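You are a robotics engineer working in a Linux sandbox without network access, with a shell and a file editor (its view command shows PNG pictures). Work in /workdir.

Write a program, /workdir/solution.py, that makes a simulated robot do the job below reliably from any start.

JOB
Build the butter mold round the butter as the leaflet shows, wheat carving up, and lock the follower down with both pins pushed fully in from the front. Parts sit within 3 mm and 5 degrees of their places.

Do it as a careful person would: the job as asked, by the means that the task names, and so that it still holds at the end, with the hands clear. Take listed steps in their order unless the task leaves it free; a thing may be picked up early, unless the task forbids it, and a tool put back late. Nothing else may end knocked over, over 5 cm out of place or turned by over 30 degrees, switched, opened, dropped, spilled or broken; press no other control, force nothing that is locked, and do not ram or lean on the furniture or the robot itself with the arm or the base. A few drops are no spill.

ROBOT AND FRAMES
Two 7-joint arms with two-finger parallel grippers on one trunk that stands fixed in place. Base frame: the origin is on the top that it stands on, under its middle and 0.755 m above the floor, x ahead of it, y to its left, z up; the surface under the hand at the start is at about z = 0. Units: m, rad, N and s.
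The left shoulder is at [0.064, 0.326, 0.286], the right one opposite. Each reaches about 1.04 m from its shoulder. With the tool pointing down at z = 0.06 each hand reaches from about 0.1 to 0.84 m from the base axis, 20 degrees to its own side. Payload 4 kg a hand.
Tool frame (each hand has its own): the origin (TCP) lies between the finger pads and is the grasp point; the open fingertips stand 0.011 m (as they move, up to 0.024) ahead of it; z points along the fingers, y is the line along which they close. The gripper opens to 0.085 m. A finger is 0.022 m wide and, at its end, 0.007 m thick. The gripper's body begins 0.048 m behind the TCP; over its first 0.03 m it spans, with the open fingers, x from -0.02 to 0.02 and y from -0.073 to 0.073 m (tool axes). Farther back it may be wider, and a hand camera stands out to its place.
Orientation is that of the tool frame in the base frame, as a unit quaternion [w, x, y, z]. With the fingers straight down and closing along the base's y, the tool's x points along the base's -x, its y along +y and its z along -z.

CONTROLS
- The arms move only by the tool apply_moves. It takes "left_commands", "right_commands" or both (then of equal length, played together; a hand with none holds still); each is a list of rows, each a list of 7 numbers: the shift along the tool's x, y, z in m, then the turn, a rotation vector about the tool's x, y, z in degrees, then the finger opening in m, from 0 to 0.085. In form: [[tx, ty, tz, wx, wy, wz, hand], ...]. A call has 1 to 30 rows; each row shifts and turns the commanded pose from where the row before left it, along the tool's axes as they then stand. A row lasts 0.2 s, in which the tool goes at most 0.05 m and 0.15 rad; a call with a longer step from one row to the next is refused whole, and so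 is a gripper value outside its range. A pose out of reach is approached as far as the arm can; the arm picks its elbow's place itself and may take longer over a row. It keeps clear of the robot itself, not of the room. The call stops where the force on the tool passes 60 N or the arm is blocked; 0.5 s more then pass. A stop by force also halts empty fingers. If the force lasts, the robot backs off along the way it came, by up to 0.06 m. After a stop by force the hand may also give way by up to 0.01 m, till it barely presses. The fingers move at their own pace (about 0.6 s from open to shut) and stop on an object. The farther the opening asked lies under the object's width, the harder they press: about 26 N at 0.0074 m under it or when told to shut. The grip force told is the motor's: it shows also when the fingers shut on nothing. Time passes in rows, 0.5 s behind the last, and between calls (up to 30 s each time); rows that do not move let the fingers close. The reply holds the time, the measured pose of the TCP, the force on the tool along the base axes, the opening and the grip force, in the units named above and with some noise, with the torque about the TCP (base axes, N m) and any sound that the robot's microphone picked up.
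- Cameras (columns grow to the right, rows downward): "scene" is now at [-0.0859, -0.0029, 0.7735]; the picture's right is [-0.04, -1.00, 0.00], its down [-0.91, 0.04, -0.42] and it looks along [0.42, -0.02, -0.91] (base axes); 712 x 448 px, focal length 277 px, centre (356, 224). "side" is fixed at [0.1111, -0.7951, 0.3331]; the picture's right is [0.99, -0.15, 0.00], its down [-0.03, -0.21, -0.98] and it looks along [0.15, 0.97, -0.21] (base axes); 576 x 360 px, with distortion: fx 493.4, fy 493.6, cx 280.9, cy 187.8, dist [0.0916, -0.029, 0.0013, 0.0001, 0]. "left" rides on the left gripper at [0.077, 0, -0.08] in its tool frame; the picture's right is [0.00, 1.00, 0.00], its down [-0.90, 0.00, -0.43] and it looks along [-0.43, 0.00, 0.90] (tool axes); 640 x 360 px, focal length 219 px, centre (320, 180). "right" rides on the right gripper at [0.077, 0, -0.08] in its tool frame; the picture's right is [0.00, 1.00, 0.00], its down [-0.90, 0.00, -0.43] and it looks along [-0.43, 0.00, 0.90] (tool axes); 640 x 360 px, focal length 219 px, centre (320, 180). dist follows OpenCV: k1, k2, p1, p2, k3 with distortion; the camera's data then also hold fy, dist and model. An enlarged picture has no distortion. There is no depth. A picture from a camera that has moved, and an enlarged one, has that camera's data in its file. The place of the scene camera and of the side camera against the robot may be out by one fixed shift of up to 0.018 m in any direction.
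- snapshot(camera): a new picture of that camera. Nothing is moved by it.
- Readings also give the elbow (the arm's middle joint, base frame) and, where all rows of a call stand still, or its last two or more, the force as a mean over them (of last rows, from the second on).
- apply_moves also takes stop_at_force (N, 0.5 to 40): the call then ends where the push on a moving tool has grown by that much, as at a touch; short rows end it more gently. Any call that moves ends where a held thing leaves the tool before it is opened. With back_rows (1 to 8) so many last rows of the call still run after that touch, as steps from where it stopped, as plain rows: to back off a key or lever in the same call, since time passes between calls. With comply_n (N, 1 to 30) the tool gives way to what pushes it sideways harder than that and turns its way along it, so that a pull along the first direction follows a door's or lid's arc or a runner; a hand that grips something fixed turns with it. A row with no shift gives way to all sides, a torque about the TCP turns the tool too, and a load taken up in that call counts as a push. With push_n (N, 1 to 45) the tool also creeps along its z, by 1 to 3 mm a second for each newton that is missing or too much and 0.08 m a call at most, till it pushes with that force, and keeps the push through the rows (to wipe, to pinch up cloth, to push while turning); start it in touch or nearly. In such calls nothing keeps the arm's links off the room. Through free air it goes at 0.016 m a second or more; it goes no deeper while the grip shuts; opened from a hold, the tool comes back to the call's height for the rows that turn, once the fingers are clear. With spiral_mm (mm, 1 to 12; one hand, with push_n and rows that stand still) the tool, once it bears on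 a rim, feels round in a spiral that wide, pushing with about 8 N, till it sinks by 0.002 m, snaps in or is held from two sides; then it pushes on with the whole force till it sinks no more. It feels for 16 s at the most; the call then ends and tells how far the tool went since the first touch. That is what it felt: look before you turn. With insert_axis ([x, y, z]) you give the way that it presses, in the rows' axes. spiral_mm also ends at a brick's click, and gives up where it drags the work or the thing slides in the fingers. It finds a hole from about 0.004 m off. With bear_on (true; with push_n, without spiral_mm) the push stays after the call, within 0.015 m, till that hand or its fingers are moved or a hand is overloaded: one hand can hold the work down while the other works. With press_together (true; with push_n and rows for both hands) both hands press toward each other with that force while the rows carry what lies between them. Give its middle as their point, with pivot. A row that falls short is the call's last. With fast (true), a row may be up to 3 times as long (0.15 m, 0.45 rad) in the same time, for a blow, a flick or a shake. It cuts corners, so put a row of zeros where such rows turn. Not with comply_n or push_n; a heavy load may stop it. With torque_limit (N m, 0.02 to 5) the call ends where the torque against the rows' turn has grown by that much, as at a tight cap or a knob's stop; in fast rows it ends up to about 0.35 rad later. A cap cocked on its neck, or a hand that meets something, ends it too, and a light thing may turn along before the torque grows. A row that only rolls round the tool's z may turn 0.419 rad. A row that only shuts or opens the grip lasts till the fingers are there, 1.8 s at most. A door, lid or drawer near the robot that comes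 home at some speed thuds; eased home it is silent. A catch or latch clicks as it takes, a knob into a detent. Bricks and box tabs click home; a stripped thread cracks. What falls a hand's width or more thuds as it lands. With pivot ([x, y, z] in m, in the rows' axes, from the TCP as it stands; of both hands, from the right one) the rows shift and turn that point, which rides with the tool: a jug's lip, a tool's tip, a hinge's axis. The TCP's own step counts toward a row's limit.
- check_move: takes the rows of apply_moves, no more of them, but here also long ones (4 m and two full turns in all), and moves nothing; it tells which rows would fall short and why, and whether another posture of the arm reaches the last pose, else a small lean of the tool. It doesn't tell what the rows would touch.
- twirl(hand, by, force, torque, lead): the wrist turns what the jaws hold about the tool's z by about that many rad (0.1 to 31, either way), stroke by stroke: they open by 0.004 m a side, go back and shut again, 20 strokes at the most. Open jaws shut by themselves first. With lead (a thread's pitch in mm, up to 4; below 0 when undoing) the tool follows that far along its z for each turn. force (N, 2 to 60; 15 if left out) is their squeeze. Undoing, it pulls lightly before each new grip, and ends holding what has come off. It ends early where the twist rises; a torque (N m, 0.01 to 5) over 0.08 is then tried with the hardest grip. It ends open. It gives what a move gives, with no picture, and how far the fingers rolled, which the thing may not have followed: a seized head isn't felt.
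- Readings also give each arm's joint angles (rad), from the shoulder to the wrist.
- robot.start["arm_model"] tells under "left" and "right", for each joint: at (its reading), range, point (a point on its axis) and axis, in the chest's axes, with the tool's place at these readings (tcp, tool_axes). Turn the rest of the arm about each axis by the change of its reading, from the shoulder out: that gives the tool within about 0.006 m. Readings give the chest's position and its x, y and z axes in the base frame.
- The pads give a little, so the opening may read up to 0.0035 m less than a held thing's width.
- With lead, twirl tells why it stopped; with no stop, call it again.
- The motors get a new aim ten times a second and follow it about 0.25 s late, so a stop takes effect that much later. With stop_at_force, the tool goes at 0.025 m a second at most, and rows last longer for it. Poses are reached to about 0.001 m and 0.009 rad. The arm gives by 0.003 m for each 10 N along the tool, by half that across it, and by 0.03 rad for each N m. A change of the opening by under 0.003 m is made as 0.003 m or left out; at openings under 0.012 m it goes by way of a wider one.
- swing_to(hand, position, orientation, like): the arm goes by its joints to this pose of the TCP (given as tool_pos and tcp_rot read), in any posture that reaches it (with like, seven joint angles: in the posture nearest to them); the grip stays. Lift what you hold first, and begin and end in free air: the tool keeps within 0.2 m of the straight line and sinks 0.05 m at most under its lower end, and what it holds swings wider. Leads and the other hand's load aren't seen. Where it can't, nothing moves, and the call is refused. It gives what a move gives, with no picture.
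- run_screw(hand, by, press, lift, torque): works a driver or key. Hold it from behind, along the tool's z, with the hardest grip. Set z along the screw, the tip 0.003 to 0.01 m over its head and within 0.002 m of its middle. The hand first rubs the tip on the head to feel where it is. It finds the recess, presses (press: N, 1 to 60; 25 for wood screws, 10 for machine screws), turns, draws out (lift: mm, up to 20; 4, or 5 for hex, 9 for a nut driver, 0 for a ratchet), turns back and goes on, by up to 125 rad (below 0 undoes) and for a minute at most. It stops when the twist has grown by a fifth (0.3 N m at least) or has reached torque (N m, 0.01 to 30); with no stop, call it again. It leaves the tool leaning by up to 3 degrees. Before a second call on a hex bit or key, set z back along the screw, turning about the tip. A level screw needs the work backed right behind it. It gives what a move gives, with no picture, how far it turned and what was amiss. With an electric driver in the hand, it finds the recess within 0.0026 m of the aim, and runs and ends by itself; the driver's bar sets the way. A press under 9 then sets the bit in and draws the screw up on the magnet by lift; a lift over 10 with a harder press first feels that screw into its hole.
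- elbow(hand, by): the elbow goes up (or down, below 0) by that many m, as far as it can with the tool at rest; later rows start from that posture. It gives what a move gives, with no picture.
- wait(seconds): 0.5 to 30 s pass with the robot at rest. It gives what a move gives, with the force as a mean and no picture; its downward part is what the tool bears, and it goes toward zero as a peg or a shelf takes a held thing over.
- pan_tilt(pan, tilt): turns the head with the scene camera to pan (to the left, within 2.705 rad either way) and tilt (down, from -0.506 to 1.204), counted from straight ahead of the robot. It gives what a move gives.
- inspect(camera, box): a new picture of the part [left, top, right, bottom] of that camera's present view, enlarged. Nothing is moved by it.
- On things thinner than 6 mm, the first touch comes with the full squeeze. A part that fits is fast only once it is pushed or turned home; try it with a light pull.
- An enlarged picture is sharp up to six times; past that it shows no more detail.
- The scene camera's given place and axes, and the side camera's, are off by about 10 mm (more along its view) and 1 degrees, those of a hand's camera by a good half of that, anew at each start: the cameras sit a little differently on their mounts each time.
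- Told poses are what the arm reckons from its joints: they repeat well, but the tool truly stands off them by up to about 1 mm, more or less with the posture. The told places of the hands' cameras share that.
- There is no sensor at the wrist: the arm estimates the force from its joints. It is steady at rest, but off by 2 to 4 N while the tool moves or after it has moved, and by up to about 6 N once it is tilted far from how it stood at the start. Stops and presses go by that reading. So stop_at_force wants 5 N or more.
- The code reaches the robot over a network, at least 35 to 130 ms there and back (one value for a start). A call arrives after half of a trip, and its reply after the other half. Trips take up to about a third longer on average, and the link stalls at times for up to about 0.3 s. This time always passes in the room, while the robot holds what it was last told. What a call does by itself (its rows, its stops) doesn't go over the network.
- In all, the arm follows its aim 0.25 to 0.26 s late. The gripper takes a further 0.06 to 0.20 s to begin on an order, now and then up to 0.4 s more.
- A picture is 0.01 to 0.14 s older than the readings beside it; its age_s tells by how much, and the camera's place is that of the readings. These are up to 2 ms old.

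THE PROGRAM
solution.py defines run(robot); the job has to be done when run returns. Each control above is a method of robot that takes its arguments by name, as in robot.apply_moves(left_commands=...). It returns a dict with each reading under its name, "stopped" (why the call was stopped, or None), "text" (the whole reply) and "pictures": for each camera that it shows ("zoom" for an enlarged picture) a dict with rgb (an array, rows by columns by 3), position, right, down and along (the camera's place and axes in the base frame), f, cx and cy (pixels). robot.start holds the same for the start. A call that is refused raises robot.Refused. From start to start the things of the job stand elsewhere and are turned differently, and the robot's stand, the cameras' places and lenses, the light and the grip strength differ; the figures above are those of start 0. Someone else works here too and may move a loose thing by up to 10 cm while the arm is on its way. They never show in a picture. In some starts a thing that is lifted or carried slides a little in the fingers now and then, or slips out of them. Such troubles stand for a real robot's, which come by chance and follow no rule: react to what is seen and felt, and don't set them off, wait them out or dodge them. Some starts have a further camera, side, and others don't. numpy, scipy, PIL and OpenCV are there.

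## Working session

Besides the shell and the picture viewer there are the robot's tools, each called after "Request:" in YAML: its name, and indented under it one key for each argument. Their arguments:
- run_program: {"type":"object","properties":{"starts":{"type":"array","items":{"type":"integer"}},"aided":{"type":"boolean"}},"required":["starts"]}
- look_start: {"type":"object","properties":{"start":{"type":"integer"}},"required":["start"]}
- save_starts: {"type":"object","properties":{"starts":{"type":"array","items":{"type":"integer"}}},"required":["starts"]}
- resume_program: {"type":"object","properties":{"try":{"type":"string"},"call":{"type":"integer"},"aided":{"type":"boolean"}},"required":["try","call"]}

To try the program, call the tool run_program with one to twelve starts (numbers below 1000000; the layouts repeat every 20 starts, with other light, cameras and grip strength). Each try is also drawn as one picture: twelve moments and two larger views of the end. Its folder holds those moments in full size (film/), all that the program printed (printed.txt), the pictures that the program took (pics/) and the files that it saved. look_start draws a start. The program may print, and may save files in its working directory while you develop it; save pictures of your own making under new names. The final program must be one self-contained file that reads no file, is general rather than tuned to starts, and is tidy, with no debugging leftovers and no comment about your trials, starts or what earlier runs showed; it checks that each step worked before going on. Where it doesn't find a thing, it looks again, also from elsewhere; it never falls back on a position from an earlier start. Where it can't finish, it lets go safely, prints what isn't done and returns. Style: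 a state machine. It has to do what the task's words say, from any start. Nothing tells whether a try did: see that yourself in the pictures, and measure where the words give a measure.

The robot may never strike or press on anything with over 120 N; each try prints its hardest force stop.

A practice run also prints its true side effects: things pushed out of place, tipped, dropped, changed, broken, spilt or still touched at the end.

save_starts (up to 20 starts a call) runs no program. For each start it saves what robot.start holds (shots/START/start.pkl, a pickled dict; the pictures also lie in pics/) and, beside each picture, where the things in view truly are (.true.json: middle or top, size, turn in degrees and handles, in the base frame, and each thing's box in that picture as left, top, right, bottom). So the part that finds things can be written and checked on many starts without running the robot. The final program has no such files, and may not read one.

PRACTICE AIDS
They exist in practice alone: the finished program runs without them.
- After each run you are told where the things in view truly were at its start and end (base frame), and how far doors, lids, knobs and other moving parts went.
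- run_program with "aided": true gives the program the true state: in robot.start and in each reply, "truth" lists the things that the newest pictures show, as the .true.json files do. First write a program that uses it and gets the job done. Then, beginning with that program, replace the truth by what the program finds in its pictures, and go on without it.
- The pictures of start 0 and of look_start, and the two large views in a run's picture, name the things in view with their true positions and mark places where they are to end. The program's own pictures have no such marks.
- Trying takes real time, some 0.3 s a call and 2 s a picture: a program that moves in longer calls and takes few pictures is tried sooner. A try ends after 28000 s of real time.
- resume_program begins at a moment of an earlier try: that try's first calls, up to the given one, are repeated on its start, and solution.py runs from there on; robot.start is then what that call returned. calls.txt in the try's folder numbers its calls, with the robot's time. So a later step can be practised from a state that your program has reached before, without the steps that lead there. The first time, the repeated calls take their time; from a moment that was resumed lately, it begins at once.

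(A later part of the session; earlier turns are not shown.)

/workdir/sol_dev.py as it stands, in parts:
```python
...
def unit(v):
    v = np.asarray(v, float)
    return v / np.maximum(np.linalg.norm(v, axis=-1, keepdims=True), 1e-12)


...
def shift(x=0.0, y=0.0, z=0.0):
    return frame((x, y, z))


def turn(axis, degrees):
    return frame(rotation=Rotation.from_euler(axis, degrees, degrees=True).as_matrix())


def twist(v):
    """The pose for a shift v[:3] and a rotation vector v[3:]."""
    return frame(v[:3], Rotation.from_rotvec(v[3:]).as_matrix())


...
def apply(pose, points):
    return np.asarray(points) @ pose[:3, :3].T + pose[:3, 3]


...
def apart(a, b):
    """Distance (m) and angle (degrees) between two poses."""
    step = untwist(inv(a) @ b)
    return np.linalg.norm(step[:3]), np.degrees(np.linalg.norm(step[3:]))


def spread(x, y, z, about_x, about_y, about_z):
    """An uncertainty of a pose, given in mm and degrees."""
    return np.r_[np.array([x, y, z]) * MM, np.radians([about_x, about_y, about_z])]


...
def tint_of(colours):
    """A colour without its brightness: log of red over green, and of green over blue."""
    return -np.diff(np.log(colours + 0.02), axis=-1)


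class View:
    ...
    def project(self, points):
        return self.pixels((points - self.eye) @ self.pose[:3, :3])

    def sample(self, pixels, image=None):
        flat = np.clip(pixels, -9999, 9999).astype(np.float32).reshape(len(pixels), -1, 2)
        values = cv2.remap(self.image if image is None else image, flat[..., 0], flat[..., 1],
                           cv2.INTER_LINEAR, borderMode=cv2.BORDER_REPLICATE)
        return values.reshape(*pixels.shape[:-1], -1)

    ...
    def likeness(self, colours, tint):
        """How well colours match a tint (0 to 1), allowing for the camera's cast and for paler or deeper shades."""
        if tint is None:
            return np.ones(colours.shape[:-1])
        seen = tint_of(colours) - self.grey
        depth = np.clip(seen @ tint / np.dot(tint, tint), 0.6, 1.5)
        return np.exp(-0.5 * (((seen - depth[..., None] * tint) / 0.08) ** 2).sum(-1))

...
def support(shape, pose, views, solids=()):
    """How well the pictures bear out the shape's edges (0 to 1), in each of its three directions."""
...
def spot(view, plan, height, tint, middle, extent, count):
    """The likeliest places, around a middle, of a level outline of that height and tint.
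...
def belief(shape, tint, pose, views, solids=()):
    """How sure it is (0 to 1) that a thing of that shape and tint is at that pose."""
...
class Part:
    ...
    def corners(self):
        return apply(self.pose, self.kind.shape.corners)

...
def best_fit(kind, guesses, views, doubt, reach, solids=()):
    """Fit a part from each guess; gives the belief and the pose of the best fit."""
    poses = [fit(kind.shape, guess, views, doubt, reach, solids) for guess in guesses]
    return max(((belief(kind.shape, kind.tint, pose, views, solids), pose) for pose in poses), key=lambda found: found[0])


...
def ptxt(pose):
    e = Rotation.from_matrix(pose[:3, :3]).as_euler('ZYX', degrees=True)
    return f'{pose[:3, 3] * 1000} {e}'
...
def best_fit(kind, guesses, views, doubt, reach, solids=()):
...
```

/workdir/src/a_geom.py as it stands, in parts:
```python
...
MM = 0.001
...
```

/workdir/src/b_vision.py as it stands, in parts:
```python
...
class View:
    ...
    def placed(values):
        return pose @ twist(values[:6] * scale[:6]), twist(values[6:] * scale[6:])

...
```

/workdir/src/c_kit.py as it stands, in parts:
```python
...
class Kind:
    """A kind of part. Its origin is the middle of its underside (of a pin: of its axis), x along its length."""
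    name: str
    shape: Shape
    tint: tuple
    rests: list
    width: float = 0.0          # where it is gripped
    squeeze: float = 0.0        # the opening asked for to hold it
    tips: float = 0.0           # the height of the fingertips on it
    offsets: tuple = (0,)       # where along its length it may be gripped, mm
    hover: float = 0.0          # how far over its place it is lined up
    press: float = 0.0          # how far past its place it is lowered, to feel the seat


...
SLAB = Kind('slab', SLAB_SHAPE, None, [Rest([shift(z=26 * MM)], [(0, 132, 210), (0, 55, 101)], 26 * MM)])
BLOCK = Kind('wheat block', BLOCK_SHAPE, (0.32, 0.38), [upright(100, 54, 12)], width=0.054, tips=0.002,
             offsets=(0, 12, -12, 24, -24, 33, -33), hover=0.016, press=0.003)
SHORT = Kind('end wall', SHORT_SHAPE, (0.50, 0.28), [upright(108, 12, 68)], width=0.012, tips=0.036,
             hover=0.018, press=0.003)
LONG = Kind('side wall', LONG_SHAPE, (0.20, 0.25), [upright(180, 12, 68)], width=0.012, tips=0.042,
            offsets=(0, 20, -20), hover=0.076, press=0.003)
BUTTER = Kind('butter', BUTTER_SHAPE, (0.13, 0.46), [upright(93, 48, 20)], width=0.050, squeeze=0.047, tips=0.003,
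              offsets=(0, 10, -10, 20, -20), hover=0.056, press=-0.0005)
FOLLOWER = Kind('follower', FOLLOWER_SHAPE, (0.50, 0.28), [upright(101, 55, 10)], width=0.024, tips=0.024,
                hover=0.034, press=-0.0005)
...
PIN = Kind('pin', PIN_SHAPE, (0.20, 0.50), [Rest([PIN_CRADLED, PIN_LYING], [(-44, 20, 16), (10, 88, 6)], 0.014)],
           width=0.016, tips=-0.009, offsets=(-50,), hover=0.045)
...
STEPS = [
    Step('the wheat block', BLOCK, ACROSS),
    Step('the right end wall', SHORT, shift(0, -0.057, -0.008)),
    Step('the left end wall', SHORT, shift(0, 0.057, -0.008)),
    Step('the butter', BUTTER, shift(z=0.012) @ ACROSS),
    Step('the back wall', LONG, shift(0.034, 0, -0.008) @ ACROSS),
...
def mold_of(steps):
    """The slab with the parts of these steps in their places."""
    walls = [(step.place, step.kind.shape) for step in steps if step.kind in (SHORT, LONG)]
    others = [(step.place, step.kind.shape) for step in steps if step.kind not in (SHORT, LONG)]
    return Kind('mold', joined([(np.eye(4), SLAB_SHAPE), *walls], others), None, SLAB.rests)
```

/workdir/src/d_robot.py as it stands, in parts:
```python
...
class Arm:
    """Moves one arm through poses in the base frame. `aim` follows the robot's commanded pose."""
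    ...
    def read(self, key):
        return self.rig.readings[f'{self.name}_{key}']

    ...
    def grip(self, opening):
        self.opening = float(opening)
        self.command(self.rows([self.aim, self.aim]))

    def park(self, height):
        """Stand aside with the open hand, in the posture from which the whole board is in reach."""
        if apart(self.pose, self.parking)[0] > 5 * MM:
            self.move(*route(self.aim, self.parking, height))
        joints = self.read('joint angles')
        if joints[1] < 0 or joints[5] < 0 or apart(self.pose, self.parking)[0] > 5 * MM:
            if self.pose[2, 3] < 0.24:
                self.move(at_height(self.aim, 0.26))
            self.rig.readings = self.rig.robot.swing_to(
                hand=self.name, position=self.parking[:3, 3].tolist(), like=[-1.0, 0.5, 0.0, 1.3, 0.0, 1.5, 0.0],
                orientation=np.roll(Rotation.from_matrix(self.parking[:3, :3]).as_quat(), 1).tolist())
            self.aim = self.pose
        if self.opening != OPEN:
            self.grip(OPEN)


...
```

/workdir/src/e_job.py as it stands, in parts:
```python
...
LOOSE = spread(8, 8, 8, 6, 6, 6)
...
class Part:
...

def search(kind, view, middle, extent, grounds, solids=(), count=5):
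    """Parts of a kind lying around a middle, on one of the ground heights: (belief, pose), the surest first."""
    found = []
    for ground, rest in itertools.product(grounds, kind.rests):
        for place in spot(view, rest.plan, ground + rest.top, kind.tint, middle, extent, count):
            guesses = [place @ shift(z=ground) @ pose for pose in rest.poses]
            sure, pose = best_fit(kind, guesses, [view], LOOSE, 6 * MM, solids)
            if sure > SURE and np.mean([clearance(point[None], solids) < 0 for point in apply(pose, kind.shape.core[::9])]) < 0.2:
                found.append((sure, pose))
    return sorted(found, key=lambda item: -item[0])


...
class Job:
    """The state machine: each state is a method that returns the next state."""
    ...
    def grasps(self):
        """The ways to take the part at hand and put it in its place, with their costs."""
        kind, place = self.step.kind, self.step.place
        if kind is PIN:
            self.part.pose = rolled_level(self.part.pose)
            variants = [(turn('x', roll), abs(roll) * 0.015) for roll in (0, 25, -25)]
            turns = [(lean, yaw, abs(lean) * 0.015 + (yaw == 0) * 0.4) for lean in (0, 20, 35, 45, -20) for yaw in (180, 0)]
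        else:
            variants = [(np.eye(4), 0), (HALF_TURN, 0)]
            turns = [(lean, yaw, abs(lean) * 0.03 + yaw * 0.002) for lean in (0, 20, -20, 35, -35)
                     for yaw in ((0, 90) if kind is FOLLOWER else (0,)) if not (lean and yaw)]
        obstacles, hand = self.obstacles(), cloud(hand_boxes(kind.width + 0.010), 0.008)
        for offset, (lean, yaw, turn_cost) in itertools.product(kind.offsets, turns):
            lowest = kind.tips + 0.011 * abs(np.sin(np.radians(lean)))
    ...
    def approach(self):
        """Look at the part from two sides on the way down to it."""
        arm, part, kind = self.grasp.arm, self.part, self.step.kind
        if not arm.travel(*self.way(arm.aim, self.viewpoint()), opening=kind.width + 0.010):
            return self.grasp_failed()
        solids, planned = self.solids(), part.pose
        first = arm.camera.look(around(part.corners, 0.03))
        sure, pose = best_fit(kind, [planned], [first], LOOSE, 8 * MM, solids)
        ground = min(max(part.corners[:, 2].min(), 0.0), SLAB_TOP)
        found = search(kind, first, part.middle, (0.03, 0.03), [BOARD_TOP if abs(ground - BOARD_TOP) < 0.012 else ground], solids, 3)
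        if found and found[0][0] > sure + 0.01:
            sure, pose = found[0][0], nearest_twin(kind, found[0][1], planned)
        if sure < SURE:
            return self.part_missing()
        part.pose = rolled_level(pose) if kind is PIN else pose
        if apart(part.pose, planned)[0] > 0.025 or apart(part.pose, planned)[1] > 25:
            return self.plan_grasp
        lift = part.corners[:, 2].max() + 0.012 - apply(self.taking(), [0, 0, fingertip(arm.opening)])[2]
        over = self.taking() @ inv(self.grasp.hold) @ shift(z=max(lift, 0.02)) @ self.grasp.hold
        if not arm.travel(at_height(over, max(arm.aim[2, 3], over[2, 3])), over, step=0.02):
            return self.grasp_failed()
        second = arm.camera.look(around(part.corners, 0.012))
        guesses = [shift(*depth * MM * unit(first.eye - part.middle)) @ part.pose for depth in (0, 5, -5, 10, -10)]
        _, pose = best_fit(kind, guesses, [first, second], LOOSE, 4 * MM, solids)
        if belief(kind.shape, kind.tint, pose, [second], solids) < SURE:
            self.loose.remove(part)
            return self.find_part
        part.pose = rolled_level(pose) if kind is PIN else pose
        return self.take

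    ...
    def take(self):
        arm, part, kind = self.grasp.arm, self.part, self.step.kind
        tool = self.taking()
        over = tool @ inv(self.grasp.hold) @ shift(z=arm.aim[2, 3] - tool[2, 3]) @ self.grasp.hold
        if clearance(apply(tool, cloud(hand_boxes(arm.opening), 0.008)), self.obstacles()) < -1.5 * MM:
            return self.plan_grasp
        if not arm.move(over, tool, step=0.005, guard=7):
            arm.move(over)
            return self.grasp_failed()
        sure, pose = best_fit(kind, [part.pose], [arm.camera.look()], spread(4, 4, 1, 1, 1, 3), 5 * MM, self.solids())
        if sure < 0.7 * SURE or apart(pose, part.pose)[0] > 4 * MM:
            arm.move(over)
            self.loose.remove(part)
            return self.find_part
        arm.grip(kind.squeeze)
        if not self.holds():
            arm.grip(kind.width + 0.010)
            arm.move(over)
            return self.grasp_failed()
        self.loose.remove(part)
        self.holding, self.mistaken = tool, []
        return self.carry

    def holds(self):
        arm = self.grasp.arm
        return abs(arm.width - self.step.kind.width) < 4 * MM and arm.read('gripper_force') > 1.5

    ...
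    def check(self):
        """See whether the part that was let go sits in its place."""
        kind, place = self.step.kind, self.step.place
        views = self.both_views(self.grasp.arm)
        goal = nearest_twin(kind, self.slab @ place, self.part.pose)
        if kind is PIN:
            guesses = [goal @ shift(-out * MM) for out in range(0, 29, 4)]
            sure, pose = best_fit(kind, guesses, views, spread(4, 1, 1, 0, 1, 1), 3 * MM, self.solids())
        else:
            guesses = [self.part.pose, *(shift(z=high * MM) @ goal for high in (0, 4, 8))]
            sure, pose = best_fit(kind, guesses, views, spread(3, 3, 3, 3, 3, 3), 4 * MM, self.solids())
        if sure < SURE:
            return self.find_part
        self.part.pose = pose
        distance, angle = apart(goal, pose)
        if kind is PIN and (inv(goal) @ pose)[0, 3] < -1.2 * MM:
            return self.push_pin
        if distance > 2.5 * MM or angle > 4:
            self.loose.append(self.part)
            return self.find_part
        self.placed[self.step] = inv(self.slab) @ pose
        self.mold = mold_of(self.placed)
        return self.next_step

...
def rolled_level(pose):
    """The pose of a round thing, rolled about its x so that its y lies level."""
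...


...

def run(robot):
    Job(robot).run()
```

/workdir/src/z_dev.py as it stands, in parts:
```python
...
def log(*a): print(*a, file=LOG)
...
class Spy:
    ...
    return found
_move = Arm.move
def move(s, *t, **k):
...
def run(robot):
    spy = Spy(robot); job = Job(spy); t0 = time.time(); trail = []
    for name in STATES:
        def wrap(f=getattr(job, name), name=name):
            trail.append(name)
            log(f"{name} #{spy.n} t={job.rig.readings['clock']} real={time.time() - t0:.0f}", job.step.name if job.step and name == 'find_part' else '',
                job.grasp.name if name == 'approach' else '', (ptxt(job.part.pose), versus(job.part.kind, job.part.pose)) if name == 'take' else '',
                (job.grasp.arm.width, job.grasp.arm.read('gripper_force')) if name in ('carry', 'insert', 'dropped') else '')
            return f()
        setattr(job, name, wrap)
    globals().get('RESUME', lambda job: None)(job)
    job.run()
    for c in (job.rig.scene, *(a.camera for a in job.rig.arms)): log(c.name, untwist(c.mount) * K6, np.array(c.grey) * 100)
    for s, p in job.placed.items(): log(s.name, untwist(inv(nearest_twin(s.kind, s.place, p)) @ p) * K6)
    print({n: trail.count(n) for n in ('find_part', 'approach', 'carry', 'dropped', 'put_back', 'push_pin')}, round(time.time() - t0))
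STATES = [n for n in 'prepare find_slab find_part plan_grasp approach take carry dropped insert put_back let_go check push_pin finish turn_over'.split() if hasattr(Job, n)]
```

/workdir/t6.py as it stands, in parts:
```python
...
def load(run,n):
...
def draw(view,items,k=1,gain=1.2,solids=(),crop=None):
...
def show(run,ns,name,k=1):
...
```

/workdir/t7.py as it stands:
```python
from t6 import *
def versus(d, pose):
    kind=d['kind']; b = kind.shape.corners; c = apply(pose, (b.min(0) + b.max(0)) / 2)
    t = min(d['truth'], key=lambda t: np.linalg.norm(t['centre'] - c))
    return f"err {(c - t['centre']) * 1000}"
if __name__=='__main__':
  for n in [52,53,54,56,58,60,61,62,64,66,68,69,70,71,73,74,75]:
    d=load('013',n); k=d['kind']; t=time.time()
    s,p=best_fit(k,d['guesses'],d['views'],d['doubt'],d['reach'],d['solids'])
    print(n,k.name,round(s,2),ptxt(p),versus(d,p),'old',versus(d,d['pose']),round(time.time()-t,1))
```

```bash
cd /workdir; grep -h "^carry" runs/014_start24/log.txt | head -3; python3 - <<'EOF'
def rep(a,b):
    global s
    assert s.count(a)>=1,a
    s=s.replace(a,b)
s=open('src/d_robot.py').read()
rep('''    def park(self, height):''','''    def pinch(self, width):
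        """Close on a soft thing, by short strokes that reach a little deeper each time, until it is just held."""
        for stroke in range(14):
            opening = width - (0.9 + 0.13 * stroke + 0.012 * stroke ** 2) * MM
            self.grip(opening + 3.4 * MM)
            self.grip(opening)
            if self.read('gripper_force') >= 2.0:
                return

    def park(self, height):''')
open('src/d_robot.py','w').write(s)
s=open('src/c_kit.py').read()
rep("    squeeze: float = 0.0        # the opening asked for to hold it\n","")
rep(" squeeze=0.047,","")
rep("press=-0.0005","press=-0.001")
open('src/c_kit.py','w').write(s)
s=open('src/e_job.py').read()
rep("        arm.grip(kind.squeeze)\n","        if kind is BUTTER:\n            arm.pinch(kind.width)\n        else:\n            arm.grip(0.0)\n")
rep("< 4 * MM and arm.read('gripper_force') > 1.5","< 6 * MM and arm.read('gripper_force') > 0.8")
open('src/e_job.py','w').write(s)
s=open('src/z_dev.py').read()
rep('''    spy = Spy(robot); job = Job(spy); t0 = time.time(); trail = []
''','''    spy = Spy(robot); t0 = time.time(); trail = []
    if RESUME:
        st = pickle.load(open(RESUME, 'rb')); spy.start = st['start']; job = Job(spy); restore(job, st); spy.n = st['n']
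    else: job = Job(spy)
''')
rep('''            trail.append(name)
''','''            trail.append(name)
            if name == 'next_step': pickle.dump(save(job, spy), open(f'state{spy.n}.pkl', 'wb')); return f()
''')
rep("    globals().get('RESUME', lambda job: None)(job)\n","    if RESUME: job.prepare = job.next_step\n")
rep("STATES = [n for n in 'prepare ","STATES = [n for n in 'next_step prepare ")
rep("def run(robot):","""KINDS = {k.name: k for k in (SLAB, BLOCK, SHORT, LONG, BUTTER, FOLLOWER, PIN)}
def cams(job): return (job.rig.scene, *(a.camera for a in job.rig.arms))
def save(job, spy):
    start = {k: v for k, v in dict(spy.start).items() if k != 'pictures'}; start['pictures'] = {k: dict(v) for k, v in spy.start['pictures'].items()}
    return dict(n=spy.n, start=start, readings={k: v for k, v in job.rig.readings.items() if k != 'pictures'}, cams=[(c.mount, c.grey, c.whole.pose) for c in cams(job)], arms=[(a.aim, a.opening) for a in job.rig.arms],
                slab=job.slab, placed={STEPS.index(k): v for k, v in job.placed.items()}, loose=[(p.kind.name, p.pose) for p in job.loose])
def restore(job, st):
    job.rig.readings = st['readings']; job.slab = st['slab']; job.placed = {STEPS[k]: v for k, v in st['placed'].items()}; job.mold = mold_of(job.placed)
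    job.loose = [Part(KINDS[k], p) for k, p in st['loose']]
    for c, v in zip(cams(job), st['cams']): c.mount, c.grey, c.whole.pose = v
    for a, v in zip(job.rig.arms, st['arms']): a.aim, a.opening = v
RESUME = None
def run(robot):""")
rep("_move = Arm.move","""_pinch = Arm.pinch
def pinch(s, w): _pinch(s, w); log('    pinch', round(s.opening * 1000, 2), s.width, s.read('gripper_force'))
Arm.pinch = pinch
_move = Arm.move""")
open('src/z_dev.py','w').write(s)
EOF
cat > build.sh <<'EOF'
#!/bin/bash
cd /workdir; cat src/a_geom.py src/b_vision.py src/c_kit.py src/d_robot.py src/e_job.py > solution.py
[ "$1" = dev ] && cat src/z_dev.py >> solution.py
[ -n "$2" ] && echo "RESUME = '$(ls /workdir/runs/$2*/state$3.pkl)'" >> solution.py
python3 -m py_compile solution.py && wc -l solution.py
EOF
./build.sh dev
```

```text
carry #58 t=188.8 real=171    (0.054, 35.0)
carry #85 t=230.4 real=208    (0.012, 35.1)
carry #112 t=271.7 real=246    (0.012, 35.1)
1411 solution.py
```

Request:
run_program:
  starts: [24]
  aided: true

```text
start 24: the program ran to its end; ended at 725 s after 410 calls; force stops 0; side effects: mold butter broken; picture: runs/022_start24/film.png
truly, at the start (base frame, m): carved wheat block middle [0.196, 0.317, 0.018], turned 178.0 degrees; short end wall middle [0.355, 0.315, 0.046], turned 0.0 degrees; long side wall middle [0.33, -0.185, 0.046], turned -90.0 degrees; locking pin middle [0.236, -0.14, 0.03], turned -90.0 degrees; short end wall middle [0.355, 0.25, 0.046], turned 0.0 degrees; long side wall middle [0.395, -0.185, 0.046], turned -90.0 degrees; locking pin middle [0.236, -0.215, 0.03], turned -90.0 degrees; worked butter middle [0.388, 0.095, 0.023], turned -90.0 degrees; follower middle [0.3, 0.185, 0.039],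 turned 0.0 degrees; dinner candle middle [0.693, 0.418, 0.238], turned 109.0 degrees; dinner candle middle [0.628, 0.574, 0.238], turned 119.0 degrees; soapstone slab middle [0.265, 0.03, 0.028], turned -90.0 degrees; butter making board middle [0.3, 0.03, 0.017], turned -90.0 degrees; candlestick middle [0.693, 0.417, 0.07], turned -75.0 degrees; candlestick middle [0.629, 0.572, 0.07], turned -65.0 degrees; leaflet middle [0.665, 0.1, 0.133], turned -90.0 degrees
truly, at the end (base frame, m): carved wheat block middle [0.265, 0.03, 0.044], turned -90.0 degrees; short end wall middle [0.265, 0.087, 0.064], turned 0.0 degrees; long side wall middle [0.299, 0.03, 0.064], turned -90.0 degrees; locking pin middle [0.259, -0.001, 0.086], turned -90.0 degrees; short end wall middle [0.265, -0.027, 0.064], turned 0.0 degrees; long side wall middle [0.231, 0.03, 0.064], turned -90.0 degrees; locking pin middle [0.259, 0.061, 0.086], turned -90.0 degrees; worked butter middle [0.264, 0.031, 0.061], turned -90.0 degrees; follower middle [0.266, 0.031, 0.099], turned -90.0 degrees; dinner candle middle [0.628, 0.574, 0.238], turned 119.0 degrees; dinner candle middle [0.693, 0.418, 0.238], turned 109.0 degrees
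truly, parts that move: serving turntable turns from 0 (shut) to 360 (open) degrees: -0 at the start, -0 to -0 on the way, -0 at the end
the butter slipped out of the fingers; looking for it
the butter slipped out of the fingers; looking for it
The mold is built and both pins are in.
{'find_part': 12, 'approach': 14, 'carry': 11, 'dropped': 2, 'put_back': 0, 'push_pin': 2} 641
```

```bash
cd /workdir; awk '/find_part.*the butter/{f=1} /find_part.*the back/{f=0} f' runs/022_start24/log.txt | grep -v "search\|measure_mold" | cut -c1-170 ; awk '/find_part.*the left pin/{f=1} f' runs/022_start24/log.txt | cut -c1-170
```

```text
find_part #114 t=242.6 real=217 the butter   
plan_grasp #118 t=251.8 real=223    
approach #119 t=251.8 real=223  ('left', 20, 0, 0, 0)  
    [29] approach butter 0.96  [389.4  94.6  10.2] [89.9 -0.1 -2.8] err [ 0.8 -0.4 -1.8] (true yaw -90.0 tilt 0)
    [30] approach butter 0.92 [0.92, 0.91] [389.4  94.3  11.3] [90.  -0.2 -5.2] err [ 0.4 -0.8 -0.7] (true yaw -90.0 tilt 0)
take #123 t=261.6 real=230   ('[389.4  94.3  11.3] [90.  -0.2 -5.2]', 'err [ 0.4 -0.8 -0.7] (true yaw -90.0 tilt 0)') 
    move left True off [-0.7  0.2  0.8] 0.2 [-0.3, 1.1, 0.3] 
    [31] take butter 0.96  [389.4  94.1  11.4] [90.1 -0.3 -5.1] err [ 0.4 -1.  -0.7] (true yaw -90.0 tilt 0)
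    pinch 47.6 0.0481 2.2
carry #141 t=285.3 real=249    (0.0481, 2.2)
dropped #143 t=288.7 real=252    (0.0477, 0.1)
find_part #144 t=289.7 real=252 the butter   
plan_grasp #147 t=296.9 real=260    
approach #148 t=296.9 real=261  ('left', 0, 0, 0, 0)  
    [32] approach butter 0.88  [390.2  95.7   8.5] [90.6 -2.8  1.5] err [ 2.5  0.2 -3.5] (true yaw -90.0 tilt 0)
    [33] approach butter 0.77 [0.75, 0.79] [390.5  94.7  11.2] [89.9 -0.2 -3.9] err [ 1.7 -0.3 -0.8] (true yaw -90.0 tilt 0)
take #152 t=309.2 real=268   ('[390.5  94.7  11.2] [89.9 -0.2 -3.9]', 'err [ 1.7 -0.3 -0.8] (true yaw -90.0 tilt 0)') 
plan_grasp #152 t=309.2 real=268    
approach #153 t=309.2 real=269  ('left', 10, 0, 0, 0)  
    [34] approach butter 0.75  [392.4  92.2  17.8] [90.6  7.2  0.4] err [ 4.5 -1.4  5.7] (true yaw -90.0 tilt 0)
    [35] approach butter 0.70 [0.6, 0.78] [386.1  95.2   9.9] [90.7 -2.5  1.8] err [-1.6 -0.3 -2.1] (true yaw -90.0 tilt 0)
take #157 t=314.9 real=273   ('[386.1  95.2   9.9] [90.7 -2.5  1.8]', 'err [-1.6 -0.3 -2.1] (true yaw -90.0 tilt 0)') 
    move left True off [-0.2  0.1  0.1] 0.4 [-0.8, 3.2, 1.2] 
    [36] take butter 0.69  [386.6  96.    9.8] [90.8 -2.4  1.8] err [-1.   0.6 -2.2] (true yaw -90.0 tilt 0)
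    pinch 46.22 0.0468 2.1
carry #183 t=348.5 real=300    (0.0468, 2.1)
dropped #185 t=351.9 real=303    (0.0464, 0.1)
find_part #186 t=352.9 real=304 the butter   
plan_grasp #189 t=360.2 real=311    
approach #190 t=360.2 real=312  ('left', 10, 0, 0, 0)  
    [37] approach butter 0.74  [381.7  99.    3.9] [90.4 -7.  -1.3] err [-2.6  1.6 -8.2] (true yaw -89.0 tilt 0)
    [38] approach butter 0.63 [0.46, 0.79] [383.2  98.2   7.4] [91.7 -4.5  0.9] err [-0.6  1.4 -4.6] (true yaw -89.0 tilt 0)
take #194 t=372.8 real=320   ('[383.2  98.2   7.4] [91.7 -4.5  0.9]', 'err [-0.6  1.4 -4.6] (true yaw -89.0 tilt 0)') 
    move left True off [0.4 0.  0.5] 0.4 [0.1, 2.1, 1.4] 
    [39] take butter 0.85  [383.5  98.2   7.4] [90.9 -4.2  1.1] err [-0.3  1.4 -4.7] (true yaw -89.0 tilt 0)
    pinch 45.38 0.0447 4.5
carry #224 t=411.4 real=348    (0.0447, 4.5)
insert #228 t=417.6 real=354    (0.0447, 4.0)
    [41] measure_hold butter 0.56 [0.62, 0.53] [265.9  28.1 133.5] [90.1 -0.7 -0.1] err [ 0.9  1.  -3.5] (true yaw -90.0 tilt 4)
    [42] measure_hold butter 0.63 [0.82, 0.48] [265.3  29.5 131.2] [90.  -3.4 -0.3] err [ 0.3  1.8 -5.8] (true yaw -90.0 tilt 4)
    [44] measure_hold butter 0.66 [0.85, 0.49] [265.   29.6 105.4] [90.1 -0.  -0.2] err [ 0.   1.6 -5.6] (true yaw -90.0 tilt 7)
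    [45] measure_hold butter 0.69 [0.86, 0.51] [264.9  30.  104.6] [90.  -0.9 -0.2] err [-0.1  1.8 -6.4] (true yaw -90.0 tilt 7)
    move left True off [-0.4  0.7 -0.4] 0.2 [2.5, 1.0, -0.6] 
let_go #234 t=425.9 real=365    
check #237 t=429.5 real=367    
    [47] check butter 0.69 [0.6, 0.82] [265.2  30.   48.5] [88.1 -2.2 -1.6] err [ 0.9 -1.4 -1.5] (true yaw -90.0 tilt 0)
find_part #332 t=587.7 real=512 the left pin   
    search pin 0.22 [(0.76, 241, -143, 19), (0.74, 226, -143, 16), (0.73, 252, -141, 31), (0.69, 253, -217, 30)]
plan_grasp #336 t=597.5 real=525    
approach #337 t=597.5 real=528  ('left', -50, 0, 180, 0)  
    [79] approach pin 0.31  [ 238.9 -143.4   19.5] [ 0.2 -0.  -0. ] err [  2.9  -3.4 -10.5] (true yaw -90.0 tilt 90)
    search pin 0.03 [(0.59, 232, -218, 28)]
plan_grasp #339 t=609.6 real=532    
approach #340 t=609.6 real=533  ('left', -50, 0, 180, 0)  
    [80] approach pin 0.84  [ 236.4 -216.1   30.2] [ 0.2 -0.8 -0.1] err [ 0.4 -1.1  0.2] (true yaw -90.0 tilt 90)
    search pin 0.03 [(0.84, 236, -216, 30), (0.65, 252, -216, 32)]
    [81] approach pin 0.81 [0.82, 0.81] [ 236.4 -216.1   30.3] [ 0.1 -0.6 -0.3] err [ 0.4 -1.1  0.3] (true yaw -90.0 tilt 90)
take #344 t=617.1 real=539   ('[ 236.4 -216.1   30.3] [ 0.1 -0.6  0. ]', 'err [ 0.4 -1.1  0.3] (true yaw -90.0 tilt 90)') 
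    move left True off [ 0.2 -0.6  0.1] 0.2 [0.1, 2.3, 0.5] 
    [82] take pin 0.81  [ 236.4 -216.    30.6] [ 0.1 -0.5  0. ] err [ 0.4 -1.   0.6] (true yaw -90.0 tilt 90)
carry #347 t=621.2 real=542    (0.016, 34.5)
insert #351 t=629.2 real=548    (0.016, 34.8)
    [83] measure_mold mold 0.89  [265.5  28.9  38.3] [ 0.2  0.1 -0. ] err [ 0.5 -1.1  0.3] (true yaw -90.0 tilt 0)
    [84] measure_hold pin 0.77 [0.76, 0.76] [165.5  61.3 132.6] [0.9 0.6 0.2] err [ 0.5 -0.7 -0.4] (true yaw -89.0 tilt 90)
    [85] measure_hold pin 0.77 [0.76, 0.76] [165.5  61.3 132.6] [0.9 0.6 0.2] err [ 0.5 -0.7 -0.4] (true yaw -89.0 tilt 90)
    [86] measure_mold mold 0.85  [265.7  28.8  38.1] [ 0.2  0.1 -0. ] err [ 0.7 -1.2  0.1] (true yaw -90.0 tilt 0)
    [87] measure_hold pin 0.73 [0.76, 0.67] [165.6  60.   87.7] [0.4 0.3 0. ] err [ 0.6 -1.  -0.3] (true yaw -90.0 tilt 90)
    [88] measure_hold pin 0.73 [0.76, 0.67] [165.6  60.   87.7] [0.4 0.3 0. ] err [ 0.6 -1.  -0.3] (true yaw -90.0 tilt 90)
    move left True off [-0.6  0.1 -0.3] 0.1 [-0.3, 3.0, -2.9] 
let_go #357 t=640.3 real=563    
check #361 t=645.3 real=566    
    [89] measure_mold mold 0.83  [265.6  29.3  38.5] [ 0.1  0.1 -0.1] err [ 0.6 -0.7  0.5] (true yaw -90.0 tilt 0)
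    [90] check pin 0.65 [0.65, 0.6] [246.8  60.6  86.7] [ 0.2 -0.4 -0.1] err [ 0.8 -1.4  0.7] (true yaw -90.0 tilt 89)
push_pin #363 t=645.3 real=570    
    move left True off [-0.5  0.2  0.2] 0.3 [-0.2, 2.4, 0.1] 
check #369 t=657.2 real=578    
    [91] measure_mold mold 0.86  [265.9  29.2  38.4] [ 0.1  0.1 -0.1] err [ 0.8 -0.8  0.4] (true yaw -90.0 tilt 0)
    [92] check pin 0.69 [0.71, 0.67] [260.9  60.5  86.6] [-0.   0.2 -0.1] err [ 1.9 -0.5  0.6] (true yaw -90.0 tilt 90)
find_part #371 t=657.2 real=581 the right pin   
plan_grasp #375 t=667.3 real=586    
approach #376 t=667.3 real=587  ('left', -50, 0, 180, 0)  
    [93] approach pin 0.56  [ 251.5 -141.7   29.4] [-0.8  3.4  0. ] err [15.5 -1.7 -0.6] (true yaw -90.0 tilt 90)
    search pin 0.03 [(0.74, 236, -142, 30), (0.51, 255, -138, 46)]
    [94] approach pin 0.77 [0.75, 0.79] [ 236.5 -141.    31.4] [ 0.1 -1.2 -0.1] err [ 0.5 -1.   1.4] (true yaw -90.0 tilt 90)
take #380 t=675.9 real=594   ('[ 236.5 -141.    31.4] [ 0.1 -1.2  0. ]', 'err [ 0.5 -1.   1.4] (true yaw -90.0 tilt 90)') 
    move left True off [-0.   0.  -0.4] 0.1 [0.0, 3.6, 0.1] 
    [95] take pin 0.80  [ 236.  -140.9   31. ] [ 0.  -1.2  0. ] err [-0.  -0.9  1. ] (true yaw -90.0 tilt 90)
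carry #383 t=680.3 real=597    (0.016, 34.6)
insert #387 t=687.4 real=602    (0.016, 34.1)
    [96] measure_mold mold 0.84  [265.9  29.1  38.3] [ 0.1  0.1 -0.1] err [ 0.8 -0.9  0.3] (true yaw -90.0 tilt 0)
    [97] measure_hold pin 0.72 [0.77, 0.68] [166.1  -2.2 131.3] [0.7 1.5 0.1] err [ 1.1 -1.2  0.3] (true yaw -89.0 tilt 91)
    [98] measure_hold pin 0.72 [0.77, 0.68] [166.1  -2.2 131.3] [0.7 1.5 0.1] err [ 1.1 -1.2  0.3] (true yaw -89.0 tilt 91)
    [99] measure_mold mold 0.78  [265.7  29.   38.3] [ 0.2  0.1 -0.1] err [ 0.7 -1.1  0.3] (true yaw -90.0 tilt 0)
    [100] measure_hold pin 0.70 [0.74, 0.64] [165.3  -2.   87.9] [ 0.3 -0.  -0.2] err [ 0.3 -1.  -1.1] (true yaw -90.0 tilt 89)
    [101] measure_hold pin 0.70 [0.74, 0.64] [165.3  -2.   87.9] [ 0.3 -0.  -0.2] err [ 0.3 -1.  -1.1] (true yaw -90.0 tilt 89)
    move left True off [-0.3  0.9  0.1] 0.3 [0.1, 1.1, -3.2] 
let_go #393 t=698.5 real=618    
check #397 t=703.5 real=622    
    [102] measure_mold mold 0.85  [265.5  28.8  38.6] [ 0.1  0.1 -0.1] err [ 0.5 -1.2  0.6] (true yaw -90.0 tilt 0)
    [103] check pin 0.67 [0.66, 0.56] [247.5  -1.8  86.3] [ 0.3  0.1 -0.1] err [ 0.5 -0.8  0.3] (true yaw -90.0 tilt 89)
push_pin #399 t=703.5 real=625    
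    move left True off [-0.8 -0.4 -0. ] 0.2 [-1.1, 0.9, 0.2] 
check #405 t=715.1 real=632    
    [104] measure_mold mold 0.84  [265.8  28.8  38.5] [ 0.1  0.  -0.1] err [ 0.8 -1.2  0.5] (true yaw -90.0 tilt 0)
    [105] check pin 0.76 [0.69, 0.84] [260.5  -1.8  86.4] [ 0.4 -0.3 -0.1] err [ 1.5 -0.8  0.4] (true yaw -90.0 tilt 90)
finish #407 t=715.1 real=636    
scene [-15.3   2.6   1.7   0.4  -0.5   1. ] [-3.   3.3]
left [-0.3 -7.9 -1.   0.9  0.1 -0.1] [-4.8  3.9]
right [ 0.8 -1.4  7.1  0.2  0.4 -0.3] [-13.4  -0. ]
the wheat block [0.1 0.1 0.1 0.2 0.  0.3]
the right end wall [-0.4  0.6 -0.1  0.5 -0.1  0. ]
the left end wall [-0.3  0.1 -0.5  0.2  0.1  0.1]
the butter [ 1.2 -0.1 -1.5 -1.5 -1.9 -2.1]
the back wall [ 0.4 -0.3  0.9  0.1 -0.1 -0. ]
the front wall [0.1 0.1 0.  0.1 0.1 0. ]
the follower [ 0.6 -0.8 -0.1 -0.3 -0.  -0.1]
the left pin [ 1.   0.2 -0.8 -0.   0.1 -0.1]
the right pin [ 0.7  0.3 -1.2  0.  -0.3  0.3]
```

```bash
cd /workdir; sed -n 122,127p runs/022_start24/calls.txt; cat > solution.py <<'EOF'
import numpy as np
def run(robot):
    def g(w, n=1, dz=0, dy=0):
        r=robot.apply_moves(left_commands=[[0,dy,dz,0,0,0,w]]*n)
        return r
    def where():
        t=robot.snapshot(camera='left')['truth']; t=t['things'] if isinstance(t,dict) else t
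        return [(u['centre'],u['size'],u['tilt']) for u in t if 'worked' in u['name']]
    for stroke in range(8):
        o = 0.05 - (0.9 + 0.13 * stroke + 0.012 * stroke ** 2) * 0.001
        g(o+0.0034); r=g(o); print(round(o*1000,2), r['left_width'], r['left_gripper_force'], r['left_force'], where())
    for k in range(5):
        r=g(o,1,-0.003); print(r['left_width'], r['left_gripper_force'], r['left_force'], r['left_tool_pos'], where())
EOF
```

```text
122 261.6 s apply_moves
123 261.6 s inspect
124 264.4 s apply_moves
125 264.5 s snapshot
126 265.7 s apply_moves
127 267.2 s apply_moves
```

Request:
resume_program:
  try: "022_start24"
  call: 125
  aided: true

```text
start 24: the program ran to its end; ended at 290 s after 34 calls; force stops 0; side effects: mold butter broken; picture: runs/023_start24/film.png
truly, at the start (base frame, m): carved wheat block middle [0.196, 0.317, 0.018], turned 178.0 degrees; short end wall middle [0.355, 0.315, 0.046], turned 0.0 degrees; long side wall middle [0.33, -0.185, 0.046], turned -90.0 degrees; locking pin middle [0.236, -0.14, 0.03], turned -90.0 degrees; short end wall middle [0.355, 0.25, 0.046], turned 0.0 degrees; long side wall middle [0.395, -0.185, 0.046], turned -90.0 degrees; locking pin middle [0.236, -0.215, 0.03], turned -90.0 degrees; worked butter middle [0.388, 0.095, 0.023], turned -90.0 degrees; follower middle [0.3, 0.185, 0.039], turned 0.0 degrees; dinner candle middle [0.693, 0.418, 0.238], turned 109.0 degrees; dinner candle middle [0.628, 0.574, 0.238], turned 119.0 degrees; soapstone slab middle [0.265, 0.03, 0.028], turned -90.0 degrees; butter making board middle [0.3, 0.03, 0.017], turned -90.0 degrees; candlestick middle [0.693, 0.417, 0.07], turned -75.0 degrees; candlestick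 middle [0.629, 0.572, 0.07], turned -65.0 degrees; leaflet middle [0.665, 0.1, 0.133], turned -90.0 degrees
truly, at the end (base frame, m): carved wheat block middle [0.265, 0.03, 0.044], turned -90.0 degrees; short end wall middle [0.265, 0.087, 0.064], turned 0.0 degrees; long side wall middle [0.33, -0.185, 0.046], turned -90.0 degrees; locking pin middle [0.236, -0.14, 0.03], turned -90.0 degrees; short end wall middle [0.265, -0.027, 0.064], turned 0.0 degrees; long side wall middle [0.395, -0.185, 0.046], turned -90.0 degrees; locking pin middle [0.236, -0.215, 0.03], turned -90.0 degrees; worked butter middle [0.387, 0.094, 0.023], turned -90.0 degrees; follower middle [0.3, 0.185, 0.039], turned 0.0 degrees; butter making board middle [0.3, 0.03, 0.017], turned -90.0 degrees; soapstone slab middle [0.265, 0.03, 0.028], turned -90.0 degrees; leaflet middle [0.665, 0.1, 0.133], turned -90.0 degrees; candlestick middle [0.693, 0.417, 0.07], turned -75.0 degrees
49.1 0.0517 1.1 [0.0, 0.8, 2.0] [([0.388, 0.095, 0.023], [0.095, 0.05, 0.022], 0)]
48.96 0.0496 0.2 [1.0, 0.2, 1.8] [([0.387, 0.095, 0.023], [0.095, 0.05, 0.022], 0)]
48.79 0.0483 0.1 [0.3, 0.3, 0.2] [([0.387, 0.095, 0.023], [0.095, 0.05, 0.022], 0)]
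48.6 0.0487 0.4 [0.5, 1.5, 0.4] [([0.387, 0.095, 0.023], [0.095, 0.05, 0.022], 0)]
48.39 0.0487 0.6 [0.0, 0.9, -1.4] [([0.387, 0.094, 0.023], [0.095, 0.05, 0.022], 0)]
48.15 0.0481 0.5 [-0.5, 1.2, -1.3] [([0.388, 0.094, 0.023], [0.095, 0.05, 0.022], 0)]
47.89 0.0483 1.4 [-1.7, -0.6, 0.9] [([0.387, 0.094, 0.023], [0.095, 0.05, 0.022], 0)]
47.6 0.0481 1.3 [-1.7, 0.3, 2.7] [([0.386, 0.094, 0.023], [0.095, 0.05, 0.022], 0)]
0.0477 0.4 [0.8, 2.8, 0.6] [0.3869, 0.1143, 0.0376] [([0.388, 0.094, 0.023], [0.095, 0.05, 0.022], 0)]
0.0477 0.2 [0.1, 2.4, -0.8] [0.3867, 0.1146, 0.0415] [([0.388, 0.094, 0.023], [0.095, 0.05, 0.022], 0)]
0.0473 0.1 [0.5, 3.2, -0.3] [0.3865, 0.1139, 0.0445] [([0.387, 0.094, 0.023], [0.095, 0.05, 0.022], 0)]
0.0473 0.0 [1.1, 3.1, -0.1] [0.3861, 0.114, 0.0471] [([0.387, 0.094, 0.023], [0.095, 0.05, 0.022], 0)]
0.0473 0.1 [1.2, 2.7, -1.0] [0.3862, 0.1141, 0.0507] [([0.387, 0.094, 0.023], [0.095, 0.05, 0.022], 0)]
```

```bash
cd /workdir; cat > t11.py <<'EOF'
from t7 import *
def crop(v,items,k,T,w=330,h=420,solids=()):
    im=draw(v,items,k,1.1,solids); c=(v.project(T)*k).astype(int); im=np.pad(im,((900,900),(900,900),(0,0)))
    return im[c[1]+900-h:c[1]+900+h,c[0]+900-w:c[0]+900+w]
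def level(kind,p):
    m=(kind.shape.corners.min(0)+kind.shape.corners.max(0))/2
    return shift(*apply(p,m))@turn('z',np.degrees(np.arctan2(p[1,0],p[0,0])))@shift(*-m)
if __name__=='__main__':
  ims=[]
  for run,n in (('022',30),('013',1),('013',2)):
    d=load(run,n); k=d['kind']; p=d['pose']
    s,q=best_fit(k,[level(k,p)],d['views'],spread(4,4,4,0,0,3),4*MM,d['solids'])
    print(ptxt(p),belief(k.shape,k.tint,p,d['views'],d['solids']),ptxt(q),s,versus(d,q))
    for v in d['views']: ims.append(crop(v,[(k.shape,p),(k.shape,q)],3,Part(k,p).middle,solids=d['solids']))
  cv2.imwrite('v/p2.png',cv2.resize(np.vstack([np.hstack(ims[:2]),np.hstack(ims[2:4])]),None,fx=.9,fy=.9))
EOF
python3 t11.py
```

```text
[389.44  94.27  11.31] [90.   -0.16 -5.19] 0.9150637426792028 [388.25  94.36  11.4 ] [90.04  0.    0.  ] 0.9165311125752306 err [ 0.25 -0.64 -0.6 ]
[196.09 316.14  12.78] [178.29  -0.83  -5.01] 0.8989895139383315 [196.05 316.1   12.13] [178.09   0.     0.  ] 0.7869872272887499 err [ 0.05 -0.9   0.13]
[195.78 316.08  11.9 ] [177.89  -0.1   -4.15] 0.9455395339711807 [195.91 315.62  12.24] [178.08   0.     0.  ] 0.974016612338063 err [-0.09 -1.38  0.24]
```

View /workdir/v/p2.png

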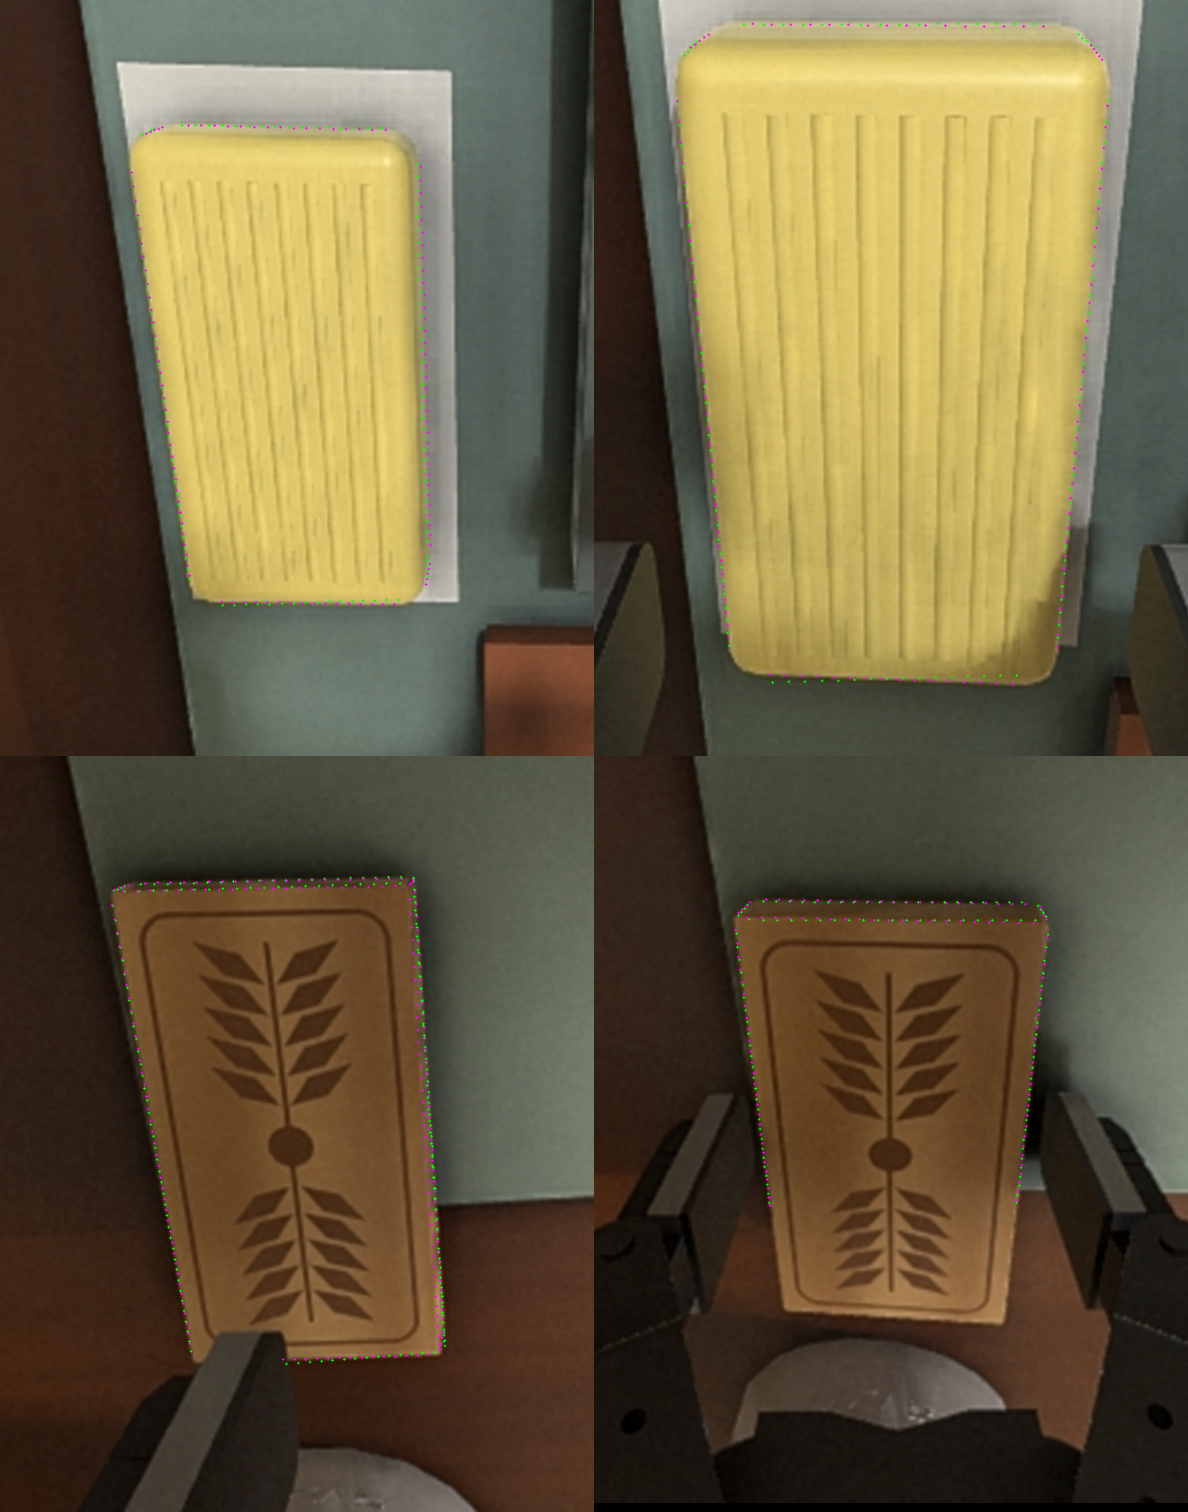

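```bash
cd /workdir; python3 - <<'EOF'
def rep(a,b):
    global s
    assert s.count(a)>=1,a
    s=s.replace(a,b)
s=open('src/d_robot.py').read()
rep('''        for stroke in range(14):
            opening = width - (0.9 + 0.13 * stroke + 0.012 * stroke ** 2) * MM
''','''        for depth in (-0.7, 0.1, 0.7, 1.0, 1.2, 1.3, 1.4, 1.5, 1.7, 2.0, 2.4, 3.0, 3.7, 4.5, 5.3):
            opening = width - depth * MM
''')
open('src/d_robot.py','w').write(s)
s=open('src/e_job.py').read()
rep('''def search(kind, view''','''def righted(kind, pose):
    """The pose tipped about the part's middle until one of its axes stands plumb."""
    axis = pose[:3, np.abs(pose[2, :3]).argmax()]
    tipping = np.cross(axis * np.sign(axis[2]), [0, 0, 1])
    middle = shift(*Part(kind, pose).middle)
    return middle @ twist(np.r_[0, 0, 0, unit(tipping) * np.arcsin(np.linalg.norm(tipping))]) @ inv(middle) @ pose


def resting_fit(kind, guesses, views, reach, solids, tips=()):
    """Fit a part that lies about. A small tilt hardly shows, so it counts as level unless a tilt fits clearly better."""
    if kind is PIN:
        sure, pose = best_fit(kind, guesses, views, LOOSE, reach, solids)
        return sure, rolled_level(pose)
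    guesses, leaning = [righted(kind, guess) for guess in guesses], list(guesses)
    doubt = np.r_[LOOSE[:3], LOOSE[3:] * (np.abs(guesses[0][2, :3]) > 0.5)]
    level = best_fit(kind, guesses, views, doubt, reach, solids)
    leaning += [level[1] @ turn(axis, degrees) for degrees in tips for axis in 'xy']
    tilted = best_fit(kind, leaning, views, LOOSE, reach, solids)
    clearly = tilted[0] > level[0] + 0.04 and apart(tilted[1], righted(kind, tilted[1]))[1] > 6.5
    return tilted if clearly else level


def search(kind, view''')
rep("            sure, pose = best_fit(kind, guesses, [view], LOOSE, 6 * MM, solids)\n","            sure, pose = resting_fit(kind, guesses, [view], 6 * MM, solids)\n")
rep("        sure, pose = best_fit(kind, [planned], [first], LOOSE, 8 * MM, solids)\n","        sure, pose = resting_fit(kind, [planned], [first], 8 * MM, solids, (10, -10))\n")
rep("        _, pose = best_fit(kind, guesses, [first, second], LOOSE, 4 * MM, solids)\n","        _, pose = resting_fit(kind, guesses, [first, second], 4 * MM, solids, (10, -10))\n")
rep("        part.pose = rolled_level(pose) if kind is PIN else pose\n","        part.pose = pose\n")
rep("            self.part.pose = rolled_level(self.part.pose)\n","")
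open('src/e_job.py','w').write(s)
EOF
grep -n "search(SLAB\|search(self.mold" src/e_job.py
```

```text
181:            for _, found in search(self.mold, view, self.slab[:3, 3], (0.12, 0.12), [BOARD_TOP], self.before_mold())[:1]:
218:            found = search(SLAB, view, WORK_MIDDLE, WORK_EXTENT, [BOARD_TOP])
240:            found = search(SLAB, view, self.slab[:3, 3], (0.06, 0.06), [BOARD_TOP], count=3)
260:        for _, pose in search(SLAB, view, self.slab[:3, 3], (0.06, 0.06), [BOARD_TOP])[:1]:
```

```bash
cd /workdir; python3 - <<'EOF'
s=open('src/e_job.py').read()
s=s.replace('''    if kind is PIN:
        sure, pose = best_fit(kind, guesses, views, LOOSE, reach, solids)
        return sure, rolled_level(pose)
''','''    if kind in (PIN, SLAB):
        sure, pose = best_fit(kind, guesses, views, LOOSE, reach, solids)
        return sure, rolled_level(pose) if kind is PIN else pose
''')
open('src/e_job.py','w').write(s)
EOF
python3 -c "
from t7 import *
show('022',[79,93,87,92],'p1')
d=load('022',79); v=d['views'][0]
print([ptxt(p) for p in spot(v,PIN.rests[0].plan,0.026,PIN.tint,Part(PIN,d['guesses'][0]).middle,(0.03,0.03),3)])
for z in (0.03,):
  s,p=best_fit(PIN,[shift(0.236,-0.141,z)],[v],LOOSE,6*MM,d['solids']); print(s,ptxt(p),support(PIN.shape,p,[v],d['solids']))
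  pts=apply(p,PIN.shape.core); c=v.sample(v.project(pts)); print(np.median(tint_of(c)-v.grey,0), v.likeness(c,PIN.tint).mean(), v.grey)
"
```

```text
['[ 233.84 -142.53    0.  ] [0. 0. 0.]', '[ 232.34 -219.03    0.  ] [0. 0. 0.]', '[ 244.34 -141.03    0.  ] [-3.  0.  0.]']
0.5824875997782474 [ 237.5  -141.7    30.29] [ 0.11 -0.56  0.01] 0.8514223981603213
[0.25 0.63] 0.8693598752594333 [-0.05  0.04]
```

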